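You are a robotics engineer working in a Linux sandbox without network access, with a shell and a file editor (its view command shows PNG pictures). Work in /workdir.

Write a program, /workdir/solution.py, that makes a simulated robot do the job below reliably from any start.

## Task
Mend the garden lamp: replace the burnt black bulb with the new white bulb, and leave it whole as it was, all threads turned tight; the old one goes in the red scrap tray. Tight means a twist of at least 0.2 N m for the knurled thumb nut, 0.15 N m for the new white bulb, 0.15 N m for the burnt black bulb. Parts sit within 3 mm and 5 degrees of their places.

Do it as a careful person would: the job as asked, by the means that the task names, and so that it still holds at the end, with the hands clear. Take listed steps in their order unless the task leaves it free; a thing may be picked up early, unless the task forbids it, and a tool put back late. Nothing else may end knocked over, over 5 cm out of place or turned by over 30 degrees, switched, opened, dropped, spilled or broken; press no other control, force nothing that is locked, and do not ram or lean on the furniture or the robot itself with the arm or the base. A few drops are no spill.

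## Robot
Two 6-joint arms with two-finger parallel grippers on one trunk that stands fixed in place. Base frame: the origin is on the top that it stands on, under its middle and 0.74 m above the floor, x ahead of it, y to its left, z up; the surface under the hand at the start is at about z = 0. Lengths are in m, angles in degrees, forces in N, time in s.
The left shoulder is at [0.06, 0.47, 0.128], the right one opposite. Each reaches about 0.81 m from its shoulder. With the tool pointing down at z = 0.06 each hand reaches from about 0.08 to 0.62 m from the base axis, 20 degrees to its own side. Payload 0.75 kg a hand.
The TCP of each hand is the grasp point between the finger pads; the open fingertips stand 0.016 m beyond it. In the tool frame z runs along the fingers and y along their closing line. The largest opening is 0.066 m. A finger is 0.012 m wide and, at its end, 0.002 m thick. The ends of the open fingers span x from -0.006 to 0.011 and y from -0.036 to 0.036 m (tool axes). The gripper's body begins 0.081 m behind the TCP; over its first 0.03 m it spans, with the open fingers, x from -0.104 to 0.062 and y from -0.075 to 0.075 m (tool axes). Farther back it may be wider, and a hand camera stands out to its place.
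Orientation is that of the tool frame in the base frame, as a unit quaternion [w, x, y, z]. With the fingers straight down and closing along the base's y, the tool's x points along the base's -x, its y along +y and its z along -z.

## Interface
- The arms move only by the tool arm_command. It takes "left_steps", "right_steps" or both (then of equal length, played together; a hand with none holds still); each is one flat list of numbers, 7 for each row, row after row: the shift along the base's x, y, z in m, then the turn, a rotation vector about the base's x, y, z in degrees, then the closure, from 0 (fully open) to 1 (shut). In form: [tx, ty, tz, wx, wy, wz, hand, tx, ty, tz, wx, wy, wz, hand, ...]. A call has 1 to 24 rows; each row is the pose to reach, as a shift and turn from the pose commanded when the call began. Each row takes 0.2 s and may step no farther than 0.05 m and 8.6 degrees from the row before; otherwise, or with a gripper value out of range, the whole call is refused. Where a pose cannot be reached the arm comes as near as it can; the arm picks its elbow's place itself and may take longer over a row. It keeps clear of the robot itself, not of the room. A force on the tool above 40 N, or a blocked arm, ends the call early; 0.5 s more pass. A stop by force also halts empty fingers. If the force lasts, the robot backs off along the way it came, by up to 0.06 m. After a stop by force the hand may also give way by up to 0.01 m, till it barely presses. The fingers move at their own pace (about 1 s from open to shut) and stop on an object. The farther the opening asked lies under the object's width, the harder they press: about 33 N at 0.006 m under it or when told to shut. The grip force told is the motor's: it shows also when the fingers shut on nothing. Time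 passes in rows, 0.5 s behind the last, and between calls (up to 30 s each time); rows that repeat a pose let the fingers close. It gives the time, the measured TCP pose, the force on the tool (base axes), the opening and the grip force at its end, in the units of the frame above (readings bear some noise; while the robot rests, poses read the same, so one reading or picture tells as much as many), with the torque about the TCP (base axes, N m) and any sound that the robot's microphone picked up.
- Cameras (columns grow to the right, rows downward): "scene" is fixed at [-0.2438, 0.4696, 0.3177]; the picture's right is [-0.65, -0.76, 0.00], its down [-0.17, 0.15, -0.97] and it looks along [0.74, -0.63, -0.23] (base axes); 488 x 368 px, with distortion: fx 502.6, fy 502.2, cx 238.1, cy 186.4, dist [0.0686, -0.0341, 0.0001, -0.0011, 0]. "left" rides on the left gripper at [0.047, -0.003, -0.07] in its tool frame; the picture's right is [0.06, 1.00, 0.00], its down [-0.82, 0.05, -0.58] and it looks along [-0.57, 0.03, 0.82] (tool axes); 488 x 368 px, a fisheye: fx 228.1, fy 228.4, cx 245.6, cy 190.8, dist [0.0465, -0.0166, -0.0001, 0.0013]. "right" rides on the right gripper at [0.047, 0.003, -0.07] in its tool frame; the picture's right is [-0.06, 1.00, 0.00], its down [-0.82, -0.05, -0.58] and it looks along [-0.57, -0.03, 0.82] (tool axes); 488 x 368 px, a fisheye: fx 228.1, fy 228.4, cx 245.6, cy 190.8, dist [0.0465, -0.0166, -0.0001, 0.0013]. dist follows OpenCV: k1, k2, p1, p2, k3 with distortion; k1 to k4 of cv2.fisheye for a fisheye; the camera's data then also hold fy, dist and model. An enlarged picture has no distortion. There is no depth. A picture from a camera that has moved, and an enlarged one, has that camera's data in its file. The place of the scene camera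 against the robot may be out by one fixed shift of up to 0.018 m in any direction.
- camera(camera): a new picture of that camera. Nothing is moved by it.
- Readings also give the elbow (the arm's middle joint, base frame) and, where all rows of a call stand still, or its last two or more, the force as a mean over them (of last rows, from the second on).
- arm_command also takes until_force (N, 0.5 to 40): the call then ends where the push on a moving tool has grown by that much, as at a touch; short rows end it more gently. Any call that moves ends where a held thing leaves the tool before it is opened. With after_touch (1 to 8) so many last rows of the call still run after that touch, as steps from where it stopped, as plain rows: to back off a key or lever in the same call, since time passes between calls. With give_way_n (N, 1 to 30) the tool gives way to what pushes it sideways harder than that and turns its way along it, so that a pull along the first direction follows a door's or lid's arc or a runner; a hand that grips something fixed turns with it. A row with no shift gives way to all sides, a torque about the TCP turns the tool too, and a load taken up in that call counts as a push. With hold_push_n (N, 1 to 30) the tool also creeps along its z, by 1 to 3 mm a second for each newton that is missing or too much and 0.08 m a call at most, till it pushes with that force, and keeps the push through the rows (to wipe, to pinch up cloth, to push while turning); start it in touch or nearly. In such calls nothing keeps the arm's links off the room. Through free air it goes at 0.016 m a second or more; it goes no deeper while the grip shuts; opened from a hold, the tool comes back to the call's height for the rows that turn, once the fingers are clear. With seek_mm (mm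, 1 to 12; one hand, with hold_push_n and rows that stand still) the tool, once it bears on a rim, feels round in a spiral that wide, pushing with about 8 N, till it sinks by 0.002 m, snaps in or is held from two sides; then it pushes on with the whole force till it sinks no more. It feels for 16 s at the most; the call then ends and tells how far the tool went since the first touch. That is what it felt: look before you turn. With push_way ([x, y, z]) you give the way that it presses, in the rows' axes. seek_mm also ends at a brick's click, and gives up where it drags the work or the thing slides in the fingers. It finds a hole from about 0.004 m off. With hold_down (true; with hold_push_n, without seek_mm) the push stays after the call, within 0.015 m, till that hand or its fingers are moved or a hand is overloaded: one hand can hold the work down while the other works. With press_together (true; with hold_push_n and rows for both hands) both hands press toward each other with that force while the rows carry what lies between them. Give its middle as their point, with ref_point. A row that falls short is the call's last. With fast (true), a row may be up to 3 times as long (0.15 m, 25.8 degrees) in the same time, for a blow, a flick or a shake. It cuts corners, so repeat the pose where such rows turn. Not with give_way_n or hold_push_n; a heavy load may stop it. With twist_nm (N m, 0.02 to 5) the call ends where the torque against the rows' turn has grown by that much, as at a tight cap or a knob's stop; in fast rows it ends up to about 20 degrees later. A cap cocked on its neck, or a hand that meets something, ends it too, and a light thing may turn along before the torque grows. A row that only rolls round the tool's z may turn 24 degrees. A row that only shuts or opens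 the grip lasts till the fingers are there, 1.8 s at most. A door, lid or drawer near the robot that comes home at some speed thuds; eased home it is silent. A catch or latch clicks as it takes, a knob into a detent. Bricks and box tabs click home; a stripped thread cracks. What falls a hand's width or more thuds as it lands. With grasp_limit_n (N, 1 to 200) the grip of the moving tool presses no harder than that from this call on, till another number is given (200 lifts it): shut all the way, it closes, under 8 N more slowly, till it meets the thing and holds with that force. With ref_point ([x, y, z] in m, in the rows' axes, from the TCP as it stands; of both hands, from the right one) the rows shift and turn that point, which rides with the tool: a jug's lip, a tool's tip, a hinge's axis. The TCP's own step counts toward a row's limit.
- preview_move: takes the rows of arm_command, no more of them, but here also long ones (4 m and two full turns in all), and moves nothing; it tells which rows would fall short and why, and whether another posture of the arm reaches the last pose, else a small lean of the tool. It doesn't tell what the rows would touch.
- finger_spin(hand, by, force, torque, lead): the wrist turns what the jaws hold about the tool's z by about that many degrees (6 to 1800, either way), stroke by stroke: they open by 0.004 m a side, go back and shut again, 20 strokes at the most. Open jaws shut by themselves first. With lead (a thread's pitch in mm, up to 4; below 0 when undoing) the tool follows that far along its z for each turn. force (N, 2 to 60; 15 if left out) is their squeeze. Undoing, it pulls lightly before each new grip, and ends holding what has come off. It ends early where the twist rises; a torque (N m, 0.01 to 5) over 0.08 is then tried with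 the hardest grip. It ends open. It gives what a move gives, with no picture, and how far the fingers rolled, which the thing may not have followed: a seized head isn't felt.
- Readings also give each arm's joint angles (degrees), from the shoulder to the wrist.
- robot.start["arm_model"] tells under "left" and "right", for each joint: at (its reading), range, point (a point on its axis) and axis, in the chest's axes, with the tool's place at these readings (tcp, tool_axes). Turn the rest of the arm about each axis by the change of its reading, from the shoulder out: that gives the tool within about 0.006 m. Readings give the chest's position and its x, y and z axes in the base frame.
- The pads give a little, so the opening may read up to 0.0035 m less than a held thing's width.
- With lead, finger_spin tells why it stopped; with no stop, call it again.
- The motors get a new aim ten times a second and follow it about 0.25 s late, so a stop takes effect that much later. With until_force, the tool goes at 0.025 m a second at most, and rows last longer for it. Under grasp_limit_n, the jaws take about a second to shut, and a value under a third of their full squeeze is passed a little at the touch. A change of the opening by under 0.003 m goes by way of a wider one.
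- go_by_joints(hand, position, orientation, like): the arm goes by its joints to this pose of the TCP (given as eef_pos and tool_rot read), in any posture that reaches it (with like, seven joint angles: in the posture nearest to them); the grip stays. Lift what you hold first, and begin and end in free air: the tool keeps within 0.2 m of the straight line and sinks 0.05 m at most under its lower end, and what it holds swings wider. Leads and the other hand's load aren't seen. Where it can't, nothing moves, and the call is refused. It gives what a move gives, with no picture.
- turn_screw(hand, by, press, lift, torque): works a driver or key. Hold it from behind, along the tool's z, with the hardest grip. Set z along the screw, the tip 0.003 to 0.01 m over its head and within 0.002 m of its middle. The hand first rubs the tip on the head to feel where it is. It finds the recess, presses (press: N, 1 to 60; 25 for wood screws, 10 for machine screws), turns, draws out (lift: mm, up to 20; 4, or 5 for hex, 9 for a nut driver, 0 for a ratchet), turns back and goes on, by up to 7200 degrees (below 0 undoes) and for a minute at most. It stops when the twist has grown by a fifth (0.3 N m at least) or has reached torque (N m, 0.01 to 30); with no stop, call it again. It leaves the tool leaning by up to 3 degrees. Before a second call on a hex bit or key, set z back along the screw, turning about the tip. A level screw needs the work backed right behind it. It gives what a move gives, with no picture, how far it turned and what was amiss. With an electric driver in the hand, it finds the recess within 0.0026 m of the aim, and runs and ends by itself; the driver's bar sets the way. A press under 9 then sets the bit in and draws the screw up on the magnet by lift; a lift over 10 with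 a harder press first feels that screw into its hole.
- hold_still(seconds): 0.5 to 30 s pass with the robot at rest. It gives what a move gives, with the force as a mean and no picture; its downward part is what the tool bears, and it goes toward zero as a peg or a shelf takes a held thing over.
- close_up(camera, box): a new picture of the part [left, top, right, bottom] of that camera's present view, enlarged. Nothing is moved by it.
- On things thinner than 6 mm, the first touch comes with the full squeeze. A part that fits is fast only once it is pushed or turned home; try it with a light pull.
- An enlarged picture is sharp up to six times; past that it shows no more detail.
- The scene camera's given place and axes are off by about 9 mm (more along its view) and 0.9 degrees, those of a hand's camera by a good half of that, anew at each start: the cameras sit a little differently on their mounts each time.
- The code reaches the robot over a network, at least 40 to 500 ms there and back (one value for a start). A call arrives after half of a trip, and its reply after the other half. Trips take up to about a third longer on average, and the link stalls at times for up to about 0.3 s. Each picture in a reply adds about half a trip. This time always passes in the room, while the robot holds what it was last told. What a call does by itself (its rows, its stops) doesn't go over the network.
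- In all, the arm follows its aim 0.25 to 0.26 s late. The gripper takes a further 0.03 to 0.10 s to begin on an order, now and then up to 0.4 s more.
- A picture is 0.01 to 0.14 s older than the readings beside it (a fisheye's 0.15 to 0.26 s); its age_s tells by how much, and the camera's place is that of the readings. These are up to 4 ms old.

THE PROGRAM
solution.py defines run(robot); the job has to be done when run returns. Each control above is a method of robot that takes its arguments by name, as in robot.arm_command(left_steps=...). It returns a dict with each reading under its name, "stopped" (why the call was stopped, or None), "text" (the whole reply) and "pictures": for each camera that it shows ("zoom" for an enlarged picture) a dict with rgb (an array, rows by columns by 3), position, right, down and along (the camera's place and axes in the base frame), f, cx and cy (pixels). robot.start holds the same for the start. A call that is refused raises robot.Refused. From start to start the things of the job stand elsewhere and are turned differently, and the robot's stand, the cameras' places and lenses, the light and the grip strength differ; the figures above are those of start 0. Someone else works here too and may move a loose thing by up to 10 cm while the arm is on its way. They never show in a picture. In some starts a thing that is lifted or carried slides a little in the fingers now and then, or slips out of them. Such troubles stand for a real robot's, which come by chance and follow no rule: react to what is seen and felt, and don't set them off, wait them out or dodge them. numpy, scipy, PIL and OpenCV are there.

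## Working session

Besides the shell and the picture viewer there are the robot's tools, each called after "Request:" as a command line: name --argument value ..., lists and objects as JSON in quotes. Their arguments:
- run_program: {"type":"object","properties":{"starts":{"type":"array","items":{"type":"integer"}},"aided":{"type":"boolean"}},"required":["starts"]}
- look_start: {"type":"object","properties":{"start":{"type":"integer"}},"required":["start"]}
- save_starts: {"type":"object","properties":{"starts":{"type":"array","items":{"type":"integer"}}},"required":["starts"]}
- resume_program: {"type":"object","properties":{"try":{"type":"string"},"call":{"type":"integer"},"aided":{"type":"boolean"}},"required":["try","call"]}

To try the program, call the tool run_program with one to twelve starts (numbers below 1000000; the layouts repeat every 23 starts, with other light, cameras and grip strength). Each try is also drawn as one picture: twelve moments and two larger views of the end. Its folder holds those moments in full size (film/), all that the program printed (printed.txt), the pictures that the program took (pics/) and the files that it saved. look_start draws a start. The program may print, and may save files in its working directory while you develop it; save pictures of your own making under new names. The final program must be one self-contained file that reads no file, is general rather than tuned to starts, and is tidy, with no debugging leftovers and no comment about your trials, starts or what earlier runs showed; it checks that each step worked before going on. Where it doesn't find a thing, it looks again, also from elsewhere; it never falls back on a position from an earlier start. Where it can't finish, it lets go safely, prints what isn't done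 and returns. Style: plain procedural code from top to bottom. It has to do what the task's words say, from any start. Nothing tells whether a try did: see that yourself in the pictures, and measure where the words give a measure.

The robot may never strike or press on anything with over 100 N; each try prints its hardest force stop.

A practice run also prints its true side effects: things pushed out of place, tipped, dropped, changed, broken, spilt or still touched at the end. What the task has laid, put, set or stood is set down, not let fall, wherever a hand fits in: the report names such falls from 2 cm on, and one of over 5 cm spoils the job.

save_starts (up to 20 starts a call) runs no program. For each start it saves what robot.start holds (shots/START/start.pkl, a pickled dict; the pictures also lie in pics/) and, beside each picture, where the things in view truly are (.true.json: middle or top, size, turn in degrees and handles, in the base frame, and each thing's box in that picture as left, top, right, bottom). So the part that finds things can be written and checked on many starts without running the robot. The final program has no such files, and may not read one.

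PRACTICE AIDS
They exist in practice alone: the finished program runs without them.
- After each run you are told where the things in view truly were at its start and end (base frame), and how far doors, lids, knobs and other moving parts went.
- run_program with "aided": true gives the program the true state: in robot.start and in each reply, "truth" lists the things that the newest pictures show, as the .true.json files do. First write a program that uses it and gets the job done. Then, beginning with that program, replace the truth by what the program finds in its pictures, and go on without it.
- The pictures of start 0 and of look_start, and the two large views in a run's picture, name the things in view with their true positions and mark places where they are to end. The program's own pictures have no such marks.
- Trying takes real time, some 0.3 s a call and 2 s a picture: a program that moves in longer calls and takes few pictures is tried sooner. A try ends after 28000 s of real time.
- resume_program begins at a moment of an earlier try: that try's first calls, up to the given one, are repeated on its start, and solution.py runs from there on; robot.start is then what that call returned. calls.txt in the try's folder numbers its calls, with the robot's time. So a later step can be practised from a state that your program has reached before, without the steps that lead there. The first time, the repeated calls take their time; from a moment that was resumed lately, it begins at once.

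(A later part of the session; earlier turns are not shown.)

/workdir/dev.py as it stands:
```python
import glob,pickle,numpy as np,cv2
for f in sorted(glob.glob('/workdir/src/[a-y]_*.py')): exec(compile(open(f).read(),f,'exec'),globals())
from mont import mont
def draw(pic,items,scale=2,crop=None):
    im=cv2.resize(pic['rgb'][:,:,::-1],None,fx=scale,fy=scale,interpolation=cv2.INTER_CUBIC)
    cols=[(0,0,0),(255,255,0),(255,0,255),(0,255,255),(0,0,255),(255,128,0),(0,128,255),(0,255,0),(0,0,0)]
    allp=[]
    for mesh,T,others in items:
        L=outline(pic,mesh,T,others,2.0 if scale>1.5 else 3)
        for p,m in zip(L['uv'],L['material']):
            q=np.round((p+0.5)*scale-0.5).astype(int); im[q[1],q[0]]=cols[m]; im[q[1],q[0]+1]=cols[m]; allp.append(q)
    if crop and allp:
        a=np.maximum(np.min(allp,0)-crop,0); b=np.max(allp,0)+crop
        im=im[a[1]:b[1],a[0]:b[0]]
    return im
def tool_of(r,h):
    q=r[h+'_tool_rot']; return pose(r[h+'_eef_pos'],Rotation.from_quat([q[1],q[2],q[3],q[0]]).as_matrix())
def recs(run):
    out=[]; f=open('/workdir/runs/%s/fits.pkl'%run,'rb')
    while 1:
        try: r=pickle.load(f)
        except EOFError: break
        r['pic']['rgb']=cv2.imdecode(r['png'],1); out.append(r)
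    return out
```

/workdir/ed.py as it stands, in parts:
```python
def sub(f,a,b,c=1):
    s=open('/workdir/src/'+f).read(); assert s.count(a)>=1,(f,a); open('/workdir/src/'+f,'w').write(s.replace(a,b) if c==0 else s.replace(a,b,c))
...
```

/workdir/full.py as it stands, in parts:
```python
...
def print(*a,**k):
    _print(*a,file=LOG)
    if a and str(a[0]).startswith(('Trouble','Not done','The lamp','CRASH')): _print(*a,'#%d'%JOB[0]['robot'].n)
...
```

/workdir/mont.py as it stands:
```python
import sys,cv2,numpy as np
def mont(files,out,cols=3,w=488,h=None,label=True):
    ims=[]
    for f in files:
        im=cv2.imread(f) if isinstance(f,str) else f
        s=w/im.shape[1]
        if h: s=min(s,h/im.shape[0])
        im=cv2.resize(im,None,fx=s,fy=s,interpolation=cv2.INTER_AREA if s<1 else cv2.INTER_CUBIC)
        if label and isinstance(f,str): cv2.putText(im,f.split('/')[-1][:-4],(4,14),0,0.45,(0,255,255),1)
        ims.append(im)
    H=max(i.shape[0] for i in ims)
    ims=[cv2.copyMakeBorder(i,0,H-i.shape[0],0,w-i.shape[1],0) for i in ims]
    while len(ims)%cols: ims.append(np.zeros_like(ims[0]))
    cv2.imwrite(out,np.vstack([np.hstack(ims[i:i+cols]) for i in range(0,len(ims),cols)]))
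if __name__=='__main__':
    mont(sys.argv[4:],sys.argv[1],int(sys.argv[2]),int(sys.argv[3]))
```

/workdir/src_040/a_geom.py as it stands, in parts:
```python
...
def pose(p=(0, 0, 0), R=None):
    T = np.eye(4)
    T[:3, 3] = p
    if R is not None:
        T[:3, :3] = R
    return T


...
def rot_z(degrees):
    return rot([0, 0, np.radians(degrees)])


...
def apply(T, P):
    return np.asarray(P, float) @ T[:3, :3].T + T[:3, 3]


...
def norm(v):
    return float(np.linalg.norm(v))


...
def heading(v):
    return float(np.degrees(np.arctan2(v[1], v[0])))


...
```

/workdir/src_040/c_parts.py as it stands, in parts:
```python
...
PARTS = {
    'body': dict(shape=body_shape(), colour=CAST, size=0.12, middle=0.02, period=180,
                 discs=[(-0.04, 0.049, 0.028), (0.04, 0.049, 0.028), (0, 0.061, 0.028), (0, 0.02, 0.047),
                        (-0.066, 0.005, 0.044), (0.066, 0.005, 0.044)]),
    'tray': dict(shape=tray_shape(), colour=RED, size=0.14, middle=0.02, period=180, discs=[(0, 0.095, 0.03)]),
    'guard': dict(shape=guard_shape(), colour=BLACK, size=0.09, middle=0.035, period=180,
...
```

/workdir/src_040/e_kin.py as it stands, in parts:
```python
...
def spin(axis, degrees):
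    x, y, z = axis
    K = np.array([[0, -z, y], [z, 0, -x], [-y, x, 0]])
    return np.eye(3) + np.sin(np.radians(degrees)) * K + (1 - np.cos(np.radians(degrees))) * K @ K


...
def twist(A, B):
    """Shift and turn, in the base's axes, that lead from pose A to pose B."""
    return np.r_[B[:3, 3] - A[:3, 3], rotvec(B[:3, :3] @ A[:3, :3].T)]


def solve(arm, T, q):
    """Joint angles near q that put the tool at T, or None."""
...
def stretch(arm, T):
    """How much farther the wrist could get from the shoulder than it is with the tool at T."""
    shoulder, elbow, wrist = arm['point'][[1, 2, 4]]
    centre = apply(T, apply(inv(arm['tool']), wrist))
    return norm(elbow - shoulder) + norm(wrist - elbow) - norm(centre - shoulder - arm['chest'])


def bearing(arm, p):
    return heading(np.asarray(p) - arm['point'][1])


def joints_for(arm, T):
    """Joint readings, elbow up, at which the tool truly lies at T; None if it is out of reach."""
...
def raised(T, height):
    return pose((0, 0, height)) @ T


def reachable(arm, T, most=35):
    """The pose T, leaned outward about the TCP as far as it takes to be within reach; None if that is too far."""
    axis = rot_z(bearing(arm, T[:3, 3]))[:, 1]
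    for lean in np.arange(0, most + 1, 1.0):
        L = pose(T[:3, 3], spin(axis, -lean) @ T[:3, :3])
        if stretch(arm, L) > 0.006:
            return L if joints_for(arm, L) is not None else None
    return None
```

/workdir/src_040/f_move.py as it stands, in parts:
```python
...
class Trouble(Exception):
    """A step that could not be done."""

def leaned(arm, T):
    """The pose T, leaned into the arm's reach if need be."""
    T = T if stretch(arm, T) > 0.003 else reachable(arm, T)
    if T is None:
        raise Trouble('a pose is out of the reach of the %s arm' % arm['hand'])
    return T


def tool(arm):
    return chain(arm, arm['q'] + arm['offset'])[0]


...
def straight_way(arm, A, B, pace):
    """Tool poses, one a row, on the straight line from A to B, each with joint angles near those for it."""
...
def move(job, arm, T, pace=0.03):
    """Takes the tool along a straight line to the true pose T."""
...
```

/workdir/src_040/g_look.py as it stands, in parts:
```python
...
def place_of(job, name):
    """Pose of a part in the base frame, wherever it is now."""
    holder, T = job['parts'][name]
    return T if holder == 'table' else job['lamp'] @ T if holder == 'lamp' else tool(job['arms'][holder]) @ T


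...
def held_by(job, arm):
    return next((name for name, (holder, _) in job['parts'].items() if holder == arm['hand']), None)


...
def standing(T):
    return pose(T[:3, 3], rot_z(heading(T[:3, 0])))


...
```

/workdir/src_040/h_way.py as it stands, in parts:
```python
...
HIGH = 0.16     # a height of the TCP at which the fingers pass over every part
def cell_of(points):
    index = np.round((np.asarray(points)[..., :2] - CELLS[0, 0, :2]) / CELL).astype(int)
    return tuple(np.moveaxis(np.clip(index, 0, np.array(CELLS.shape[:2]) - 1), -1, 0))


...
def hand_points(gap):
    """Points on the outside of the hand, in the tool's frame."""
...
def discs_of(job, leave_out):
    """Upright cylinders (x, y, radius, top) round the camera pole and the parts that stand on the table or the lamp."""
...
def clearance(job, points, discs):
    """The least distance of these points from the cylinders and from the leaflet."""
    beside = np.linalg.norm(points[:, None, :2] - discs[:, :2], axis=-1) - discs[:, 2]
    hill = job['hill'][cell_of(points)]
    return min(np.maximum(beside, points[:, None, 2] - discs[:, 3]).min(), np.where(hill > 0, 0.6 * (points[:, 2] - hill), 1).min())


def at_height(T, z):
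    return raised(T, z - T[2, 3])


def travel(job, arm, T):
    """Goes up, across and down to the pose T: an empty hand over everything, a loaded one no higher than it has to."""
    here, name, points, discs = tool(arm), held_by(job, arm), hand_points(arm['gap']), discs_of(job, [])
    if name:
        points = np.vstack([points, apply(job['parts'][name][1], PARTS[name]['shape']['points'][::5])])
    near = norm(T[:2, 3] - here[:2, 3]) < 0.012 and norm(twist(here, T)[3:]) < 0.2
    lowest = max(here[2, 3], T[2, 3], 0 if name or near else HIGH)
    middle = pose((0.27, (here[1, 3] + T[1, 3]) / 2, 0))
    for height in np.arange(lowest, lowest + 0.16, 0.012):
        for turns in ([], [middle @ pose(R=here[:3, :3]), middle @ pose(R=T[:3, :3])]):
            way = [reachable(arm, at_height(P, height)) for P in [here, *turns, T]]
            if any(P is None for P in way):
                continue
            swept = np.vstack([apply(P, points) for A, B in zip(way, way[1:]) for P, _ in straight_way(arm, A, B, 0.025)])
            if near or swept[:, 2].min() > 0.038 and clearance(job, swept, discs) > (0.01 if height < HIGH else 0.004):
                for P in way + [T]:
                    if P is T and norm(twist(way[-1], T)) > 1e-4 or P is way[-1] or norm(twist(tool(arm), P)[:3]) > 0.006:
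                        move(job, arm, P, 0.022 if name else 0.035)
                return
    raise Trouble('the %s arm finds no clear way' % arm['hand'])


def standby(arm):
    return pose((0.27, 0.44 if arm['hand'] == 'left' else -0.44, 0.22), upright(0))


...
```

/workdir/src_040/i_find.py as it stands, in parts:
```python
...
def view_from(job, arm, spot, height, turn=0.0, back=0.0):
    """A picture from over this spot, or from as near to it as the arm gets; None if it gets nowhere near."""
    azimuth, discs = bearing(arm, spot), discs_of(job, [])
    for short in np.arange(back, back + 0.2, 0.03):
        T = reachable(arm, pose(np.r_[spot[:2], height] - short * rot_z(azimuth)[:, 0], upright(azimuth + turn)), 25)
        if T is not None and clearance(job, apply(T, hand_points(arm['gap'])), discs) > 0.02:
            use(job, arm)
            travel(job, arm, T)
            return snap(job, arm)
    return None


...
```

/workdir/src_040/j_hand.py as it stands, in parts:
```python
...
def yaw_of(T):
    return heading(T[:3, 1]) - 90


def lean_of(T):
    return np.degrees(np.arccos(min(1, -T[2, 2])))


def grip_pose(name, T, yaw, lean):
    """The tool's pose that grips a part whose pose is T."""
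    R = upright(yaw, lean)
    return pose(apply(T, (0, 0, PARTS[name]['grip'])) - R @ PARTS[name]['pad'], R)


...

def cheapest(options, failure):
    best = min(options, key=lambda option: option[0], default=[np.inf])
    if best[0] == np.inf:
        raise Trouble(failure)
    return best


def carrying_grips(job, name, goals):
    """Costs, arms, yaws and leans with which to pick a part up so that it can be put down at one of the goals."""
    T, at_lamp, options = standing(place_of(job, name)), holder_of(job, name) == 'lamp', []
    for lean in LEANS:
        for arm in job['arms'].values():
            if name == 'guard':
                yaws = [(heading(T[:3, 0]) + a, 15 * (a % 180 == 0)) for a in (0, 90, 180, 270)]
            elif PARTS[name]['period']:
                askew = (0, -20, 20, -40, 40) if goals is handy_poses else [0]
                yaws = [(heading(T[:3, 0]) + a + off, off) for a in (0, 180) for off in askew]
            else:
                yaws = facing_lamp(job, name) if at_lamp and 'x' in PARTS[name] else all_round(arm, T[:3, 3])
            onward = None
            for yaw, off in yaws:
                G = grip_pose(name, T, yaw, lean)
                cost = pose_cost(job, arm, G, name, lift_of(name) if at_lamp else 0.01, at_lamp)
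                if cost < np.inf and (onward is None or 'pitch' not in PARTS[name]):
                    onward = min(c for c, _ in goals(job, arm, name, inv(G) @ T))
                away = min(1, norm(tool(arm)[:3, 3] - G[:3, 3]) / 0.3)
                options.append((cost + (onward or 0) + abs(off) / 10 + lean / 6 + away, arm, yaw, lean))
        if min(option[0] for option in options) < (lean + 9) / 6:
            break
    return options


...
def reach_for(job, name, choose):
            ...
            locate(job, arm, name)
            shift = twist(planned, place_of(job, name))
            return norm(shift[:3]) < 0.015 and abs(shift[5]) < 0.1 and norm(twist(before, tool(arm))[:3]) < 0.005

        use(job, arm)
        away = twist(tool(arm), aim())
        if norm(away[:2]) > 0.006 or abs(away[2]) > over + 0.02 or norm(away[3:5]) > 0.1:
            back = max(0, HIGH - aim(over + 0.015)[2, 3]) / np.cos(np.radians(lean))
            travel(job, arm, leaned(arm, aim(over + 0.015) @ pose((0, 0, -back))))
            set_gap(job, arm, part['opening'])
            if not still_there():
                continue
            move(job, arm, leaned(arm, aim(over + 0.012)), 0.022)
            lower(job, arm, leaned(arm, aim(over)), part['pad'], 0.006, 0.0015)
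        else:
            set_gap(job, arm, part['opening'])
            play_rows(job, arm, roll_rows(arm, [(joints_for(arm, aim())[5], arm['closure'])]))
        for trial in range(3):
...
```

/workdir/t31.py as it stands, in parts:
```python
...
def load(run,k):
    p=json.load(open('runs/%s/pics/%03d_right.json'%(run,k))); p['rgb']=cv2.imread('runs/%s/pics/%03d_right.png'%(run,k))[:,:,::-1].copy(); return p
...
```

```bash
cd /workdir && cat >> t41.py <<'EOF'
arm,yaw,lean=cheapest(carrying_grips(job,fallen,seats),'x')[1:]
part=PARTS[fallen]
over = max(top for _, _, top in part['discs']) - part['grip'] + 0.016 - part['pad'][2] + 0.008
aim=lambda h: raised(grip_pose(fallen, standing(place_of(job, fallen)), yaw, lean), h)
back = max(0, HIGH - aim(over + 0.015)[2, 3]) / np.cos(np.radians(lean))
T=leaned(arm, aim(over + 0.015) @ pose((0, 0, -back)))
print(T[:3,3], arm['gap'])
discs=discs_of(job,[]); pts=hand_points(arm['gap'])
for h in (0,0.03,0.06,0.1): print(h,clearance(job,apply(raised(T,h),pts),discs))
print('grip',clearance(job,apply(aim(0),pts),discs[:2]))
EOF
python3 t41.py | tail -6
```

```text
[ 0.173 -0.022  0.16 ] 0.0582
0 0.002654696914037684
0.03 0.002654696914037684
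0.06 0.002654696914037684
0.1 0.002654696914037684
grip 0.03182545209024899
```

```bash
cd /workdir && nproc && ls -d runs/039_start1*/state_s06.pkl runs/041_start*/state_s06.pkl | wc -l && cat > t42.py <<'EOF'
# offline dry run of the fallen-bulb plan
import os; os.environ['OMP_NUM_THREADS']='1'; os.environ['OPENBLAS_NUM_THREADS']='1'
import dev,sys,pickle,glob,copy,traceback,collections,numpy as np
from dev import *
G=dev.__dict__
def tele(job,arm,T,*a,**k):
    q=joints_for(arm,T)
    if q is None: raise Trouble('a pose is out of reach (move)')
    arm['q']=q; arm['command']=q; return True
def sg(job,arm,gap): arm['gap']=gap
def gr(job,arm,name,f): arm['gap']=PARTS[name]['width']; arm['squeeze']=f
def rs(job,arm,h,*a):
    T=reachable(arm,raised(tool(arm),h))
    if T is not None: tele(job,arm,T)
no=lambda *a,**k:True
G.update(move=tele,lower=tele,set_gap=sg,grip=gr,snap=no,locate=no,see_lamp=no,holding=no,chart=no,play_rows=no,run_down=no,rise=rs,has_dropped=lambda *a:False,jump=no)
def one(a):
    f,seed=a; rng=np.random.default_rng(seed)
    n,job=pickle.load(open(f,'rb')); job['say']=job['trace']=job['note']=lambda *a:None
    p=place_of(job,'new bulb')[:3,3]; del job['parts']['new bulb']; discs=discs_of(job,[])
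    for _ in range(200):
        T=pose(p*(1,1,0)+rot_z(rng.uniform(0,360))[:,0]*rng.uniform(0.04,0.11),rot_z(rng.uniform(-180,180)))
        pts=apply(T,np.array([[0,0,0.01],[0.038,0,0.01]]))
        if clearance(job,pts,discs)>0.035 and (job['hill'][cell_of(pts)]==0).all() and job['mat'][cell_of(pts)].all(): break
    job['parts']['fallen new bulb']='table',T
    out=[]
    for k in range(3):
        try:
            if k: G['back_off'](job)
            G['put_back'](job,'new bulb'); out.append('ok'); break
        except Trouble as t:
            tb=[x.name for x in traceback.extract_tb(t.__traceback__)][2:]
            out.append(str(t)[-22:]+' '+'/'.join(tb))
    return f,seed,np.round(T[:2,3],3),round(heading(T[:3,0])),out
if __name__=='__main__':
    from multiprocessing import Pool
    files=sorted(glob.glob('runs/039_start1*/state_s06.pkl')+glob.glob('runs/041_start*/state_s06.pkl'))
    todo=[(f,100*i+s) for i,f in enumerate(files) for s in range(int(sys.argv[1]))]
    c=collections.Counter()
    for f,seed,p,y,out in Pool().imap(one,todo):
        c[out[-1]]+=1
        if out[-1]!='ok': print(f[5:17],seed,p,y,out[0],'|',out[-1] if out[-1]!=out[0] else '')
    print(c)
EOF
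time timeout 400 python3 t42.py 4
```

```text
2
23
039_start110 0 [ 0.286 -0.129] -165 is out of reach (move) take_up/pick/reach_for/travel/tele | 
039_start112 100 [ 0.487 -0.038] -76 ry the fallen new bulb take_up/pick/reach_for/<lambda>/cheapest | 
039_start113 202 [0.404 0.142] 114 is out of reach (move) take_up/pick/reach_for/tele | 
039_start118 602 [0.244 0.183] 116 arm finds no clear way put_on/travel | 
041_start407 2003 [0.143 0.169] 54 arm finds no clear way take_up/pick/reach_for/travel | 
Counter({'ok': 87, 'is out of reach (move) take_up/pick/reach_for/travel/tele': 1, 'ry the fallen new bulb take_up/pick/reach_for/<lambda>/cheapest': 1, 'is out of reach (move) take_up/pick/reach_for/tele': 1, 'arm finds no clear way put_on/travel': 1, 'arm finds no clear way take_up/pick/reach_for/travel': 1})
real	4m20.392s
user	8m25.929s
sys	0m3.141s
```

```bash
cd /workdir && cat > t43.py <<'EOF'
from t42 import *
import t42
np.set_printoptions(suppress=True,precision=3,linewidth=170)
_tr=G['travel']
def tv(job,arm,T):
    try: _tr(job,arm,T)
    except Trouble as t:
        print('  fail',t,arm['hand'],'here',tool(arm)[:3,3],round(yaw_of(tool(arm))),round(lean_of(tool(arm))),'q',arm['q'].round(),'-> T',T[:3,3],round(yaw_of(T)),round(lean_of(T)),joints_for(arm,T))
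        pts=hand_points(arm['gap']); d=discs_of(job,[])
        for nm,P in (('here',tool(arm)),('T',T)):
            print('    ',nm,[None if R is None else round(clearance(job,apply(R,pts),d),3) for R in [reachable(arm,at_height(P,h)) for h in (0.12,0.16,0.2,0.25,0.3)]])
        raise
G['travel']=tv
files=sorted(glob.glob('runs/039_start1*/state_s06.pkl')+glob.glob('runs/041_start*/state_s06.pkl'))
_b=G['back_off']
def stop(job): raise KeyError
G['back_off']=stop
_t=tele
def tl(job,arm,T,*a,**k):
    try: return _t(job,arm,T)
    except Trouble:
        print('  move fail',arm['hand'],T[:3,3],round(yaw_of(T)),round(lean_of(T)),stretch(arm,T),solve(arm,T,arm['q']),arm['range'].T); raise
G['move']=G['lower']=tl
for seed in map(int,sys.argv[1:]):
    print(seed)
    try: print(one((files[seed//100],seed)))
    except KeyError: pass
EOF
(timeout 100 python3 t43.py 602 0 > /tmp/a.txt &  timeout 100 python3 t43.py 2003 202 > /tmp/b.txt; wait); cat /tmp/a.txt /tmp/b.txt
python3 - <<'EOF'
import json,numpy as np
for n in (438,441):
    d=json.load(open('/workdir/runs/040_start301/pics/%d_right.json'%n)); print({k:d[k] for k in d if k in('position','right','down','along')})
EOF
```

```text
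602
  fail the right arm finds no clear way right here [0.245 0.181 0.039] -244 36 q [ 66.  63.  28.  31.  64. -57.] -> T [ 0.256 -0.099  0.125] 62 42 None
     here [np.float64(0.054), np.float64(0.073), np.float64(0.104), np.float64(0.139), np.float64(0.161)]
     T [None, None, None, None, None]
0
  move fail right [ 0.341 -0.115  0.16 ] -165 36 0.021902780414454925 [  44.323   44.125   42.103   20.513  124.257 -143.479] [[-175. -104.    2. -175. -105. -175.]
 [ 175.   70.  178.  175.  126.  175.]]
  fail a pose is out of reach (move) right here [ 0.341 -0.115  0.325] -161 21 q [  41.   30.   29.   26.  123. -147.] -> T [ 0.341 -0.115  0.16 ] -165 36 None
     here [np.float64(0.049), np.float64(0.089), np.float64(0.108), np.float64(0.147), np.float64(0.177)]
     T [np.float64(0.048), None, None, None, None]
2003
  fail the right arm finds no clear way right here [ 0.301 -0.327  0.182] 31 0 q [ 31. -14. 114.  -2.  79.  -6.] -> T [0.11  0.123 0.16 ] 54 36 [ 92.402  29.622  67.902 -27.618  54.83   41.268]
     here [np.float64(0.073), np.float64(0.113), np.float64(0.135), np.float64(0.152), np.float64(0.187)]
     T [np.float64(-0.002), np.float64(-0.002), np.float64(-0.002), np.float64(-0.002), np.float64(-0.002)]
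202
  move fail left [0.405 0.14  0.082] -246 36 0.007488581174553199 [  48.106   58.707   29.295  -13.089  125.844 -157.277] [[-175. -104.    2. -175. -105. -175.]
 [ 175.   70.  178.  175.  126.  175.]]
{'position': [0.366, -0.0596, 0.0551], 'right': [0.9887, 0.1447, 0.0398], 'down': [0.0144, -0.355, 0.9348], 'along': [0.1493, -0.9236, -0.3531]}
{'position': [0.3642, -0.0611, 0.061], 'right': [0.9882, 0.1503, 0.029], 'down': [0.025, -0.3453, 0.9382], 'along': [0.1511, -0.9264, -0.3449]}
```

```bash
cd /workdir && python3 - <<'EOF'
from ed import sub
sub('src/e_kin.py','''    """The pose T, leaned outward about the TCP as far as it takes to be within reach; None if that is too far."""
    axis = rot_z(bearing(arm, T[:3, 3]))[:, 1]
    for lean in np.arange(0, most + 1, 1.0):
        L = pose(T[:3, 3], spin(axis, -lean) @ T[:3, :3])
        if stretch(arm, L) > 0.006:
            return L if joints_for(arm, L) is not None else None
    return None''','''    """The pose T, leaned out or in about the TCP as far as it takes to be within reach; None if that is too far."""
    axis = rot_z(bearing(arm, T[:3, 3]))[:, 1]
    for lean in sorted([*range(most + 1), *range(-4, -21, -4)], key=abs):
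        L = pose(T[:3, 3], spin(axis, -lean) @ T[:3, :3])
        if stretch(arm, L) > 0.006 and joints_for(arm, L) is not None:
            return L
    return None''')
sub('src/f_move.py','''    T = T if stretch(arm, T) > 0.003 else reachable(arm, T)''','''    T = T if stretch(arm, T) > 0.003 and joints_for(arm, T) is not None else reachable(arm, T)''')
s=open('src/h_way.py').read()
a=s.index('def travel('); b=s.index('def standby(')
s=s[:a]+'''def room_at(job, arm, T):
    """How far the hand would be from the nearest thing with the tool at T."""
    return clearance(job, apply(T, hand_points(arm['gap'])), discs_of(job, []))


def clear_way(job, arm, T):
    """Poses that lead up and across to over T: for an empty hand over everything, for a loaded one no higher than need be."""
    here, name, points, discs = tool(arm), held_by(job, arm), hand_points(arm['gap']), discs_of(job, [])
    if name:
        points = np.vstack([points, apply(job['parts'][name][1], PARTS[name]['shape']['points'][::5])])
    near = norm(T[:2, 3] - here[:2, 3]) < 0.012 and norm(twist(here, T)[3:]) < 0.2
    lowest = max(here[2, 3], T[2, 3], 0 if name or near else HIGH)
    middle, narrow = pose((0.27, (here[1, 3] + T[1, 3]) / 2, 0)), []
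    for height in np.arange(lowest, lowest + 0.16, 0.012):
        for turns in ([], [middle @ pose(R=here[:3, :3]), middle @ pose(R=T[:3, :3])]):
            way = [reachable(arm, at_height(P, height)) for P in [here, *turns, T]]
            if any(P is None for P in way):
                continue
            swept = np.vstack([apply(P, points) for A, B in zip(way, way[1:]) for P, _ in straight_way(arm, A, B, 0.025)])
            room = clearance(job, swept, discs) if swept[:, 2].min() > 0.038 else 0
            if near or room > (0.01 if height < HIGH else 0.004):
                return way
            narrow.append((height - 100 * room if room > 0 else np.inf, way))
    return cheapest(narrow, 'the %s arm finds no clear way' % arm['hand'])[1]


def travel(job, arm, T):
    """Goes up, across and down to the pose T."""
    way = clear_way(job, arm, T)
    for P in way + [T]:
        if P is T and norm(twist(way[-1], T)) > 1e-4 or P is way[-1] or norm(twist(tool(arm), P)[:3]) > 0.006:
            move(job, arm, P, 0.022 if held_by(job, arm) else 0.035)


'''+s[b:]
open('src/h_way.py','w').write(s)
sub('src/i_find.py','''    azimuth, discs = bearing(arm, spot), discs_of(job, [])
''','''    azimuth = bearing(arm, spot)
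''')
sub('src/i_find.py','''clearance(job, apply(T, hand_points(arm['gap'])), discs) > 0.02:''','''room_at(job, arm, T) > 0.02:''')
sub('src/j_hand.py','''            travel(job, arm, leaned(arm, aim(over + 0.015) @ pose((0, 0, -back))))
''','''            starts = [leaned(arm, aim(over + 0.015) @ pose((0, 0, -share * back))) for share in (1, 0.6, 0.3)]
            travel(job, arm, max(starts, key=lambda T: min(0.012, room_at(job, arm, T))))
''')
# cheapest moves up beside Trouble
s=open('src/j_hand.py').read()
a=s.index('def cheapest('); b=s.index('def carrying_grips(')
body=s[a:b]; open('src/j_hand.py','w').write(s[:a]+s[b:])
sub('src/f_move.py','def leaned(arm, T):',body.replace('def cheapest(options, failure):\n','def cheapest(options, failure):\n    """The option whose first item, its cost, is least; it is a trouble if none is possible."""\n')+'def leaned(arm, T):')
EOF
(timeout 150 python3 t43.py 602 0 > /tmp/a.txt &  timeout 150 python3 t43.py 2003 202 > /tmp/b.txt; python3 t41.py | tail -1; wait); cat /tmp/a.txt /tmp/b.txt
```

```text
grip 0.03182545209024899
602
  fail the right arm finds no clear way right here [0.245 0.181 0.039] -244 36 q [ 66.  63.  28.  31.  64. -57.] -> T [ 0.256 -0.099  0.125] 62 42 None
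     here [np.float64(0.054), np.float64(0.073), np.float64(0.104), np.float64(0.139), np.float64(0.161)]
     T [None, None, None, None, None]
0
  move fail right [ 0.341 -0.115  0.16 ] -165 36 0.021902780414454925 [  44.323   44.125   42.103   20.513  124.257 -143.479] [[-175. -104.    2. -175. -105. -175.]
 [ 175.   70.  178.  175.  126.  175.]]
  fail a pose is out of reach (move) right here [ 0.341 -0.115  0.325] -161 21 q [  41.   30.   29.   26.  123. -147.] -> T [ 0.341 -0.115  0.16 ] -165 36 None
     here [np.float64(0.049), np.float64(0.089), np.float64(0.108), np.float64(0.147), np.float64(0.177)]
     T [np.float64(0.048), None, None, None, None]
2003
  fail the right arm finds no clear way right here [ 0.301 -0.327  0.182] 31 0 q [ 31. -14. 114.  -2.  79.  -6.] -> T [0.11  0.123 0.16 ] 54 36 [ 92.402  29.622  67.902 -27.618  54.83   41.268]
     here [np.float64(0.073), np.float64(0.113), np.float64(0.135), np.float64(0.152), np.float64(0.187)]
     T [np.float64(-0.002), np.float64(-0.002), np.float64(-0.002), np.float64(-0.002), np.float64(-0.002)]
202
  move fail left [0.405 0.14  0.082] -246 36 0.007488581174553199 [  48.106   58.707   29.295  -13.089  125.844 -157.277] [[-175. -104.    2. -175. -105. -175.]
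 [ 175.   70.  178.  175.  126.  175.]]
Traceback (most recent call last):
  File "<stdin>", line 2, in <module>
  File "/workdir/ed.py", line 2, in sub
    s=open('/workdir/src/'+f).read(); assert s.count(a)>=1,(f,a); open('/workdir/src/'+f,'w').write(s.replace(a,b) if c==0 else s.replace(a,b,c))
      ~~~~^^^^^^^^^^^^^^^^^^^
FileNotFoundError: [Errno 2] No such file or directory: '/workdir/src/src/e_kin.py'
```

```bash
cd /workdir && sed -n 1,60p src/c_parts.py; cat src/g_look.py
```

```text
def dome(radius, height, last=80, first=0):
    return [(radius * np.cos(a), height + radius * np.sin(a)) for a in np.radians(np.arange(first, last + 1, 10))]


def body_shape():
    return joined(lathe([(48.15, 2.8), (48.15, 18), (44.8, 21.4)], CAST, 26, stretch=39.9),
                  lathe([(36.5, 21), (41.4, 21), (41.4, 28), (36.5, 28)], CAST, hollow=True),
                  lathe([(36, 21), (36, 21.5)], HIDDEN),
                  lathe([(14.2, 21), (19, 21), (19, 47), (14.2, 47)], WHITE, hollow=True), lathe([(14, 21), (14, 46.8)], BLACK),
                  *[lathe([(10.3, 21), (10.3, 28)], CAST, 12, x=x) for x in (-66, 66)],
                  *[lathe([(3, 28), (3, 42.3), (2, 43.5)], BRASS, 12, x=x) for x in (-66, 66)])


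def guard_shape():
    bend = [(35.0, 4)] + [(35 * np.cos(a), 59.2 + 29.6 * np.sin(a)) for a in np.radians(np.linspace(0, 72, 7))]
    bars = [wire([(r * np.cos(a), r * np.sin(a), z) for r, z in bend], np.array([-np.sin(a), np.cos(a), 0]), 1.8, BLACK)
            for a in np.radians([45, 135, 225, 315])]
    hoop = [(35.2 + 1.54 * np.cos(a), 44.4 + 1.54 * np.sin(a)) for a in np.arange(6) * np.pi / 3]
    return joined(lathe([(29.3, 0), (40.66, 0), (40.66, 4.1), (29.3, 4.1)], BLACK, hollow=True),
                  slab(36, 76, -9.66, 9.66, 0, 4.1, BLACK), slab(-76, -36, -9.66, 9.66, 0, 4.1, BLACK),
                  lathe([(11.66, 83.2), (11.66, 97.3)], BLACK, 24), lathe(hoop, BLACK, 12, hollow=True), *bars)


def glass_shape():
    top = [(28.5 * np.cos(a)**0.93, 64 + 22 * np.sin(a)**0.93) for a in np.radians(np.arange(0, 86, 10))]
    return lathe([(34.8, 0), (34.8, 4.2), (28.5, 4.2)] + top, GLASS)


def bulb_shape(material, radius):
    neck = [(13, 24), (13.5, 28), (15.1, 34), (18.1, 40), (21.1, 45.7)]
    return joined(lathe([(4, 0), (9, 3), (12, 6)], HIDDEN, 12), lathe([(12, 6), (13, 7.5), (13, 24)], STEEL, 24),
                  lathe(neck + dome(radius, 53.5, first=-10), material))


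def nut_shape():
    """Only its face shows as brass: its sides mirror the mat."""
    return joined(lathe([(7.2, 0), (7.2, 6.1), (12.65, 6.1), (12.65, 14.5)], MAT, 24),
                  lathe([(12.9, 14.6), (12.9, 14.8)], BRASS, 24), lathe([(3.15, 15), (3.15, 15.1)], BLACK, 12))


def tray_shape():
    def ring(x, y, z):
        corners = [(a * (x - 10), b * (y - 10), 90 * k) for k, (a, b) in enumerate([(1, 1), (-1, 1), (-1, -1), (1, -1)])]
        return [(cx + 10 * np.cos(t), cy + 10 * np.sin(t), z) for cx, cy, first in corners for t in np.radians(first + np.arange(0, 91, 30))]
    return loft([ring(61, 71, 0), ring(65, 75, 30)], RED)


def finger_shape(gap):
    """Both fingers in the tool's frame."""
    y = gap * 500
    rings = [[(-20, y + 5.1, -34), (17, y + 5.1, -34), (18.3, y + 23.3, -34), (-21.1, y + 23.3, -34)],
             [(-1.8, y, 16), (8.2, y, 16), (8.2, y + 1.5, 16), (-1.8, y + 1.5, 16)]]
    return joined(loft(rings, BLACK), loft([[(a, -b, c) for a, b, c in ring[::-1]] for ring in rings], BLACK),
                  slab(-25, 25, y + 2, y + 30, -65, -28, HIDDEN), slab(-25, 25, -y - 30, -y - 2, -65, -28, HIDDEN))


def recoloured(mesh, material):
    return dict(mesh, material=np.full_like(mesh['material'], material))


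# ---------------------------------------------------------------- calibrating and looking

# The estimate holds, for each arm, six joint offsets (degrees) and its camera's turn (degrees) and shift (mm),
# and then the lamp's x, y (mm) and heading (degrees).
SLOT = {'left': 0, 'right': 12}
SPREAD = np.array(([2.0, 1.5, 1.5, 4.0, 3.0, 3.0] + [0.4] * 3 + [4.0] * 3) * 2 + [100.0, 100.0, 30.0])
DRIFT = np.array(([0.02] * 6 + [0.0] * 6) * 2 + [0.1, 0.1, 0.1])


def mount_of(arm, x):
    v = x[SLOT[arm['hand']] + 6:][:6]
    return pose(v[3:] / 1000, rot(np.radians(v[:3]))) @ arm['nominal']


def camera_of(arm, x):
    return chain(arm, arm['q'] + x[SLOT[arm['hand']]:][:6])[0] @ mount_of(arm, x)


def lamp_of(x):
    return pose((x[24] / 1000, x[25] / 1000, 0), rot_z(x[26]))


def correct(job, predict, found, floor):
    """Takes a fitted pose into the estimate; predict gives that pose for an estimate."""
    def residual(x):
        D = inv(found['T']) @ predict(x)
        return np.r_[rotvec(D), D[:3, 3]]
    x0, P = job['x'], job['P'] + np.diag(DRIFT**2)
    noise = 2 * np.linalg.inv(found['info'] + np.eye(6)) + np.diag(np.repeat([np.radians(floor[0]), floor[1]], 3)**2)
    x = x0
    for _ in range(2):
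        r = residual(x)
        H = np.column_stack([residual(x + 1e-3 * e) - r for e in np.eye(len(x))]) / 1e-3
        K = P @ H.T @ np.linalg.inv(H @ P @ H.T + noise)
        x = x0 - K @ (r + H @ (x0 - x))
    P = P - K @ H @ P
    job['x'], job['P'] = x, (P + P.T) / 2
    for hand, arm in job['arms'].items():
        arm['offset'], arm['mount'] = x[SLOT[hand]:][:6], mount_of(arm, x)


def loosen_lamp(job, T, mm, degrees):
    """Starts the lamp's part of the estimate afresh at the pose T."""
    job['x'][24:] = 1000 * T[0, 3], 1000 * T[1, 3], heading(T[:3, 0])
    job['P'][24:], job['P'][:, 24:] = 0, 0
    job['P'][24:, 24:] = np.diag([mm**2, mm**2, degrees**2])


def snap(job, arm):
    """A picture of the hand's camera; the arm's joints are brought up to its moment."""
    pic = balanced(call(job, 'camera', camera=arm['hand'])['pictures'][arm['hand']])
    set_reading(arm, camera_pose(pic) @ inv(arm['nominal']))
    return pic


def eye(arm):
    return tool(arm) @ arm['mount']


def place_of(job, name):
    """Pose of a part in the base frame, wherever it is now."""
    holder, T = job['parts'][name]
    return T if holder == 'table' else job['lamp'] @ T if holder == 'lamp' else tool(job['arms'][holder]) @ T


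def holder_of(job, name):
    """'table', 'lamp' or a hand; None for a bulb that has fallen over, or a thing that is not yet found."""
    return job['parts'][name][0] if name in job['parts'] else None


def held_by(job, arm):
    return next((name for name, (holder, _) in job['parts'].items() if holder == arm['hand']), None)


def lamp_parts(job):
    return [name for name in job['parts'] if holder_of(job, name) == 'lamp']


def standing(T):
    return pose(T[:3, 3], rot_z(heading(T[:3, 0])))


def shape_of(job, name):
    """Shape of a part as it shows now: under the guard, the glass only veils what is behind it."""
    if name == 'glass' and {'glass', 'guard'} <= set(job['seated']):
        return recoloured(PARTS[name]['shape'], MAT)
    return PARTS[name]['shape']


def around(job, arm, leave_out):
    """The fingers and everything known but these parts, in the frame of the hand's camera."""
    view = inv(eye(arm))
    return [moved(inv(arm['mount']), finger_shape(arm['gap']))] + [
        moved(view @ place_of(job, name), shape_of(job, name)) for name in job['parts'] if name not in leave_out]


def see_fingers(job, arm, pic):
    """Finds how the camera sits on the hand from the outline of the fingers."""
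    fingers, T = finger_shape(arm['gap']), inv(arm['mount'])
    found = best_fit(fit(pic, fingers, T @ pose((0, 0, dz)), [], [0.3] * 3 + [5] * 3, (12, 8, 5, 3, 1.5, 0.8), T)
                     for dz in (0, -0.006, 0.006))
    if found['share'] > 0.6:
        correct(job, lambda x: inv(mount_of(arm, x)), found, (0.05, 0.0001))
    return found['share'] > 0.6


def lamp_shape(job):
    """The body with the parts that are known to sit in their seats."""
    return joined(*[moved(job['parts'][name][1], shape_of(job, name)) for name in job['seated']])


def see_lamp(job, arm, pic, reach=0):
    """Fits the lamp near its known place and corrects the estimate. Tells whether it was there."""
    shape, others = lamp_shape(job), around(job, arm, job['seated'])
    T = inv(eye(arm)) @ lamp_of(job['x'])
    found = fit(pic, shape, T, others, [1, 1, 4, 5, 5, 2], (4, 2, 1.2, 0.8))
    if found['share'] < 0.75 or reach:
        loose = [8] * 3 + [25] * 3 if reach else [1, 1, 8, 12, 12, 3]
        T = slide(pic, shape, T, others, reach or 24)[1]
        found = best_fit([found, fit(pic, shape, T, others, loose, (6, 4, 3, 1.5, 0.8, 0.8))])
    job['note']('lamp', arm, pic, shape, found, others)
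    if found['share'] < (0.6 if found['count'] > 80 else 0.85) or found['count'] < 35:
        return False
    shift = inv(lamp_of(job['x'])) @ eye(arm) @ found['T']
    if not reach and (norm(shift[:2, 3]) > 0.002 or abs(heading(shift[:3, 0])) > 0.8):
        loosen_lamp(job, eye(arm) @ found['T'], 5, 3)
    correct(job, lambda x: inv(camera_of(arm, x)) @ lamp_of(x), found, (0.15, 0.0004))
    seen, level = eye(arm) @ found['T'], lamp_of(job['x'])
    near = np.clip(apply(inv(level), tool(arm)[:3, 3]), (-0.066, 0, 0.03), (0.066, 0, 0.045))
    job['lamp'] = pose(apply(seen, near) - apply(level, near)) @ level
    return True


def fit_held(arm, pic, name, T, others):
    """Fits a held part that was last at T. It may have slid down the fingers; the guard, or a part that was knocked, may also have swung."""
    part, down = PARTS[name], -eye(arm)[2, :3]
    turn, widths = 4 if part['period'] else 0.01, (4, 2, 1.2, 0.8)
    starts = [pose(down * slid) @ T for slid in (0, 0.003, 0.006, 0.009)]
    found = best_fit((fit(pic, part['shape'], S, others, [0.3, 0.3, turn, 3, 3, 3], widths) for S in starts), 'even')
    starts, pivot = [found['T']] * (name == 'guard' or arm['knocked']), inv(arm['mount']) @ pose(part['pad'])
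    if found['even'] < (0.8 if arm['knocked'] else 0.6):
        starts += [pivot @ pose((0, 0, dz), spin((0, 1, 0), a)) @ inv(pivot) @ T for a in (-22, -10, 10, 22) for dz in (0, 0.005)]
    swung = best_fit([found] + [fit(pic, part['shape'], S, others, [5, 5, turn, 4, 4, 4], widths) for S in starts], 'even')
    return swung if name == 'guard' or swung['even'] > found['even'] + 0.06 else found


def fit_loose(pic, name, T, others, at_lamp):
    """Fits a part that was last at T; the guard may sit askew on the lamp."""
    shape, turn = PARTS[name]['shape'], 4 if PARTS[name]['period'] else 0.01
    found = fit(pic, shape, T, others, [0.3, 0.3, turn, 3, 3, 3], (4, 2, 1.2, 0.8))
    if found['share'] < 0.75:
        found = best_fit([found, fit(pic, shape, slide(pic, shape, T, others, 24)[1], others, [0.3, 0.3, turn, 5, 5, 4])])
    if at_lamp and name == 'guard':
        askew = fit(pic, shape, found['T'], others, [5, 5, turn, 4, 4, 4], (4, 2, 1.2, 0.8))
        found = askew if askew['share'] > found['share'] - 0.01 else found
    return found


def see_part(job, arm, pic, name, least=0.55):
    """Fits a loose or held part near its known place and notes where it is. Tells whether it was there."""
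    holder, T, others = job['parts'][name][0], inv(eye(arm)) @ place_of(job, name), around(job, arm, [name])
    found = fit_held(arm, pic, name, T, others) if holder == arm['hand'] else fit_loose(pic, name, T, others, holder == 'lamp')
    job['note'](name, arm, pic, PARTS[name]['shape'], found, others)
    if found['share'] < least or found['count'] < 25:
        return False
    T = eye(arm) @ found['T']
    job['parts'][name] = holder, standing(T) if holder == 'table' else inv(job['lamp'] if holder == 'lamp' else tool(arm)) @ T
    return True
```

```bash
cd /workdir && python3 - <<'EOF'
from ed import sub
sub('e_kin.py','''    """The pose T, leaned outward about the TCP as far as it takes to be within reach; None if that is too far."""
    axis = rot_z(bearing(arm, T[:3, 3]))[:, 1]
    for lean in np.arange(0, most + 1, 1.0):
        L = pose(T[:3, 3], spin(axis, -lean) @ T[:3, :3])
        if stretch(arm, L) > 0.006:
            return L if joints_for(arm, L) is not None else None
    return None''','''    """The pose T, leaned out or in about the TCP as far as it takes to be within reach; None if that is too far."""
    axis = rot_z(bearing(arm, T[:3, 3]))[:, 1]
    for lean in sorted([*range(most + 1), *range(-4, -21, -4)], key=abs):
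        L = pose(T[:3, 3], spin(axis, -lean) @ T[:3, :3])
        if stretch(arm, L) > 0.006 and joints_for(arm, L) is not None:
            return L
    return None''')
sub('f_move.py','''    T = T if stretch(arm, T) > 0.003 else reachable(arm, T)''','''    T = T if stretch(arm, T) > 0.003 and joints_for(arm, T) is not None else reachable(arm, T)''')
s=open('src/h_way.py').read()
a=s.index('def travel('); b=s.index('def standby(')
s=s[:a]+'''def room_at(job, arm, T):
    """How far the hand would be from the nearest thing with the tool at T."""
    return clearance(job, apply(T, hand_points(arm['gap'])), discs_of(job, []))


def clear_way(job, arm, T):
    """Poses that lead up and across to over T: for an empty hand over everything, for a loaded one no higher than need be."""
    here, name, points, discs = tool(arm), held_by(job, arm), hand_points(arm['gap']), discs_of(job, [])
    if name:
        points = np.vstack([points, apply(job['parts'][name][1], PARTS[name]['shape']['points'][::5])])
    near = norm(T[:2, 3] - here[:2, 3]) < 0.012 and norm(twist(here, T)[3:]) < 0.2
    lowest = max(here[2, 3], T[2, 3], 0 if name or near else HIGH)
    middle, narrow = pose((0.27, (here[1, 3] + T[1, 3]) / 2, 0)), []
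    for height in np.arange(lowest, lowest + 0.16, 0.012):
        for turns in ([], [middle @ pose(R=here[:3, :3]), middle @ pose(R=T[:3, :3])]):
            way = [reachable(arm, at_height(P, height)) for P in [here, *turns, T]]
            if any(P is None for P in way):
                continue
            swept = np.vstack([apply(P, points) for A, B in zip(way, way[1:]) for P, _ in straight_way(arm, A, B, 0.025)])
            room = clearance(job, swept, discs) if swept[:, 2].min() > 0.038 else 0
            if near or room > (0.01 if height < HIGH else 0.004):
                return way
            narrow.append((height - 100 * room if room > 0 else np.inf, way))
    return cheapest(narrow, 'the %s arm finds no clear way' % arm['hand'])[1]


def travel(job, arm, T):
    """Goes up, across and down to the pose T."""
    way = clear_way(job, arm, T)
    for P in way + [T]:
        if P is T and norm(twist(way[-1], T)) > 1e-4 or P is way[-1] or norm(twist(tool(arm), P)[:3]) > 0.006:
            move(job, arm, P, 0.022 if held_by(job, arm) else 0.035)


'''+s[b:]
open('src/h_way.py','w').write(s)
sub('i_find.py','''    azimuth, discs = bearing(arm, spot), discs_of(job, [])
''','''    azimuth = bearing(arm, spot)
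''')
sub('i_find.py','''clearance(job, apply(T, hand_points(arm['gap'])), discs) > 0.02:''','''room_at(job, arm, T) > 0.02:''')
sub('j_hand.py','''            travel(job, arm, leaned(arm, aim(over + 0.015) @ pose((0, 0, -back))))
''','''            starts = [leaned(arm, aim(over + 0.015) @ pose((0, 0, -share * back))) for share in (1, 0.6, 0.3)]
            travel(job, arm, max(starts, key=lambda T: min(0.012, room_at(job, arm, T))))
''')
s=open('src/j_hand.py').read()
a=s.index('def cheapest('); b=s.index('def carrying_grips(')
body=s[a:b]; open('src/j_hand.py','w').write(s[:a]+s[b:])
sub('f_move.py','def leaned(arm, T):',body.replace('def cheapest(options, failure):\n','def cheapest(options, failure):\n    """The option whose first item, its cost, is least; it is a trouble if none is possible."""\n')+'def leaned(arm, T):')
EOF
(timeout 150 python3 t43.py 602 0 > /tmp/a.txt &  timeout 150 python3 t43.py 2003 202 > /tmp/b.txt; wait); cat /tmp/a.txt /tmp/b.txt
```

```text
602
('runs/039_start118/state_s06.pkl', 602, array([0.244, 0.183]), 116, ['ok'])
0
('runs/039_start110/state_s06.pkl', 0, array([ 0.286, -0.129]), -165, ['ok'])
2003
('runs/041_start407/state_s06.pkl', 2003, array([0.143, 0.169]), 54, ['ok'])
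202
('runs/039_start113/state_s06.pkl', 202, array([0.404, 0.142]), 114, ['ok'])
```

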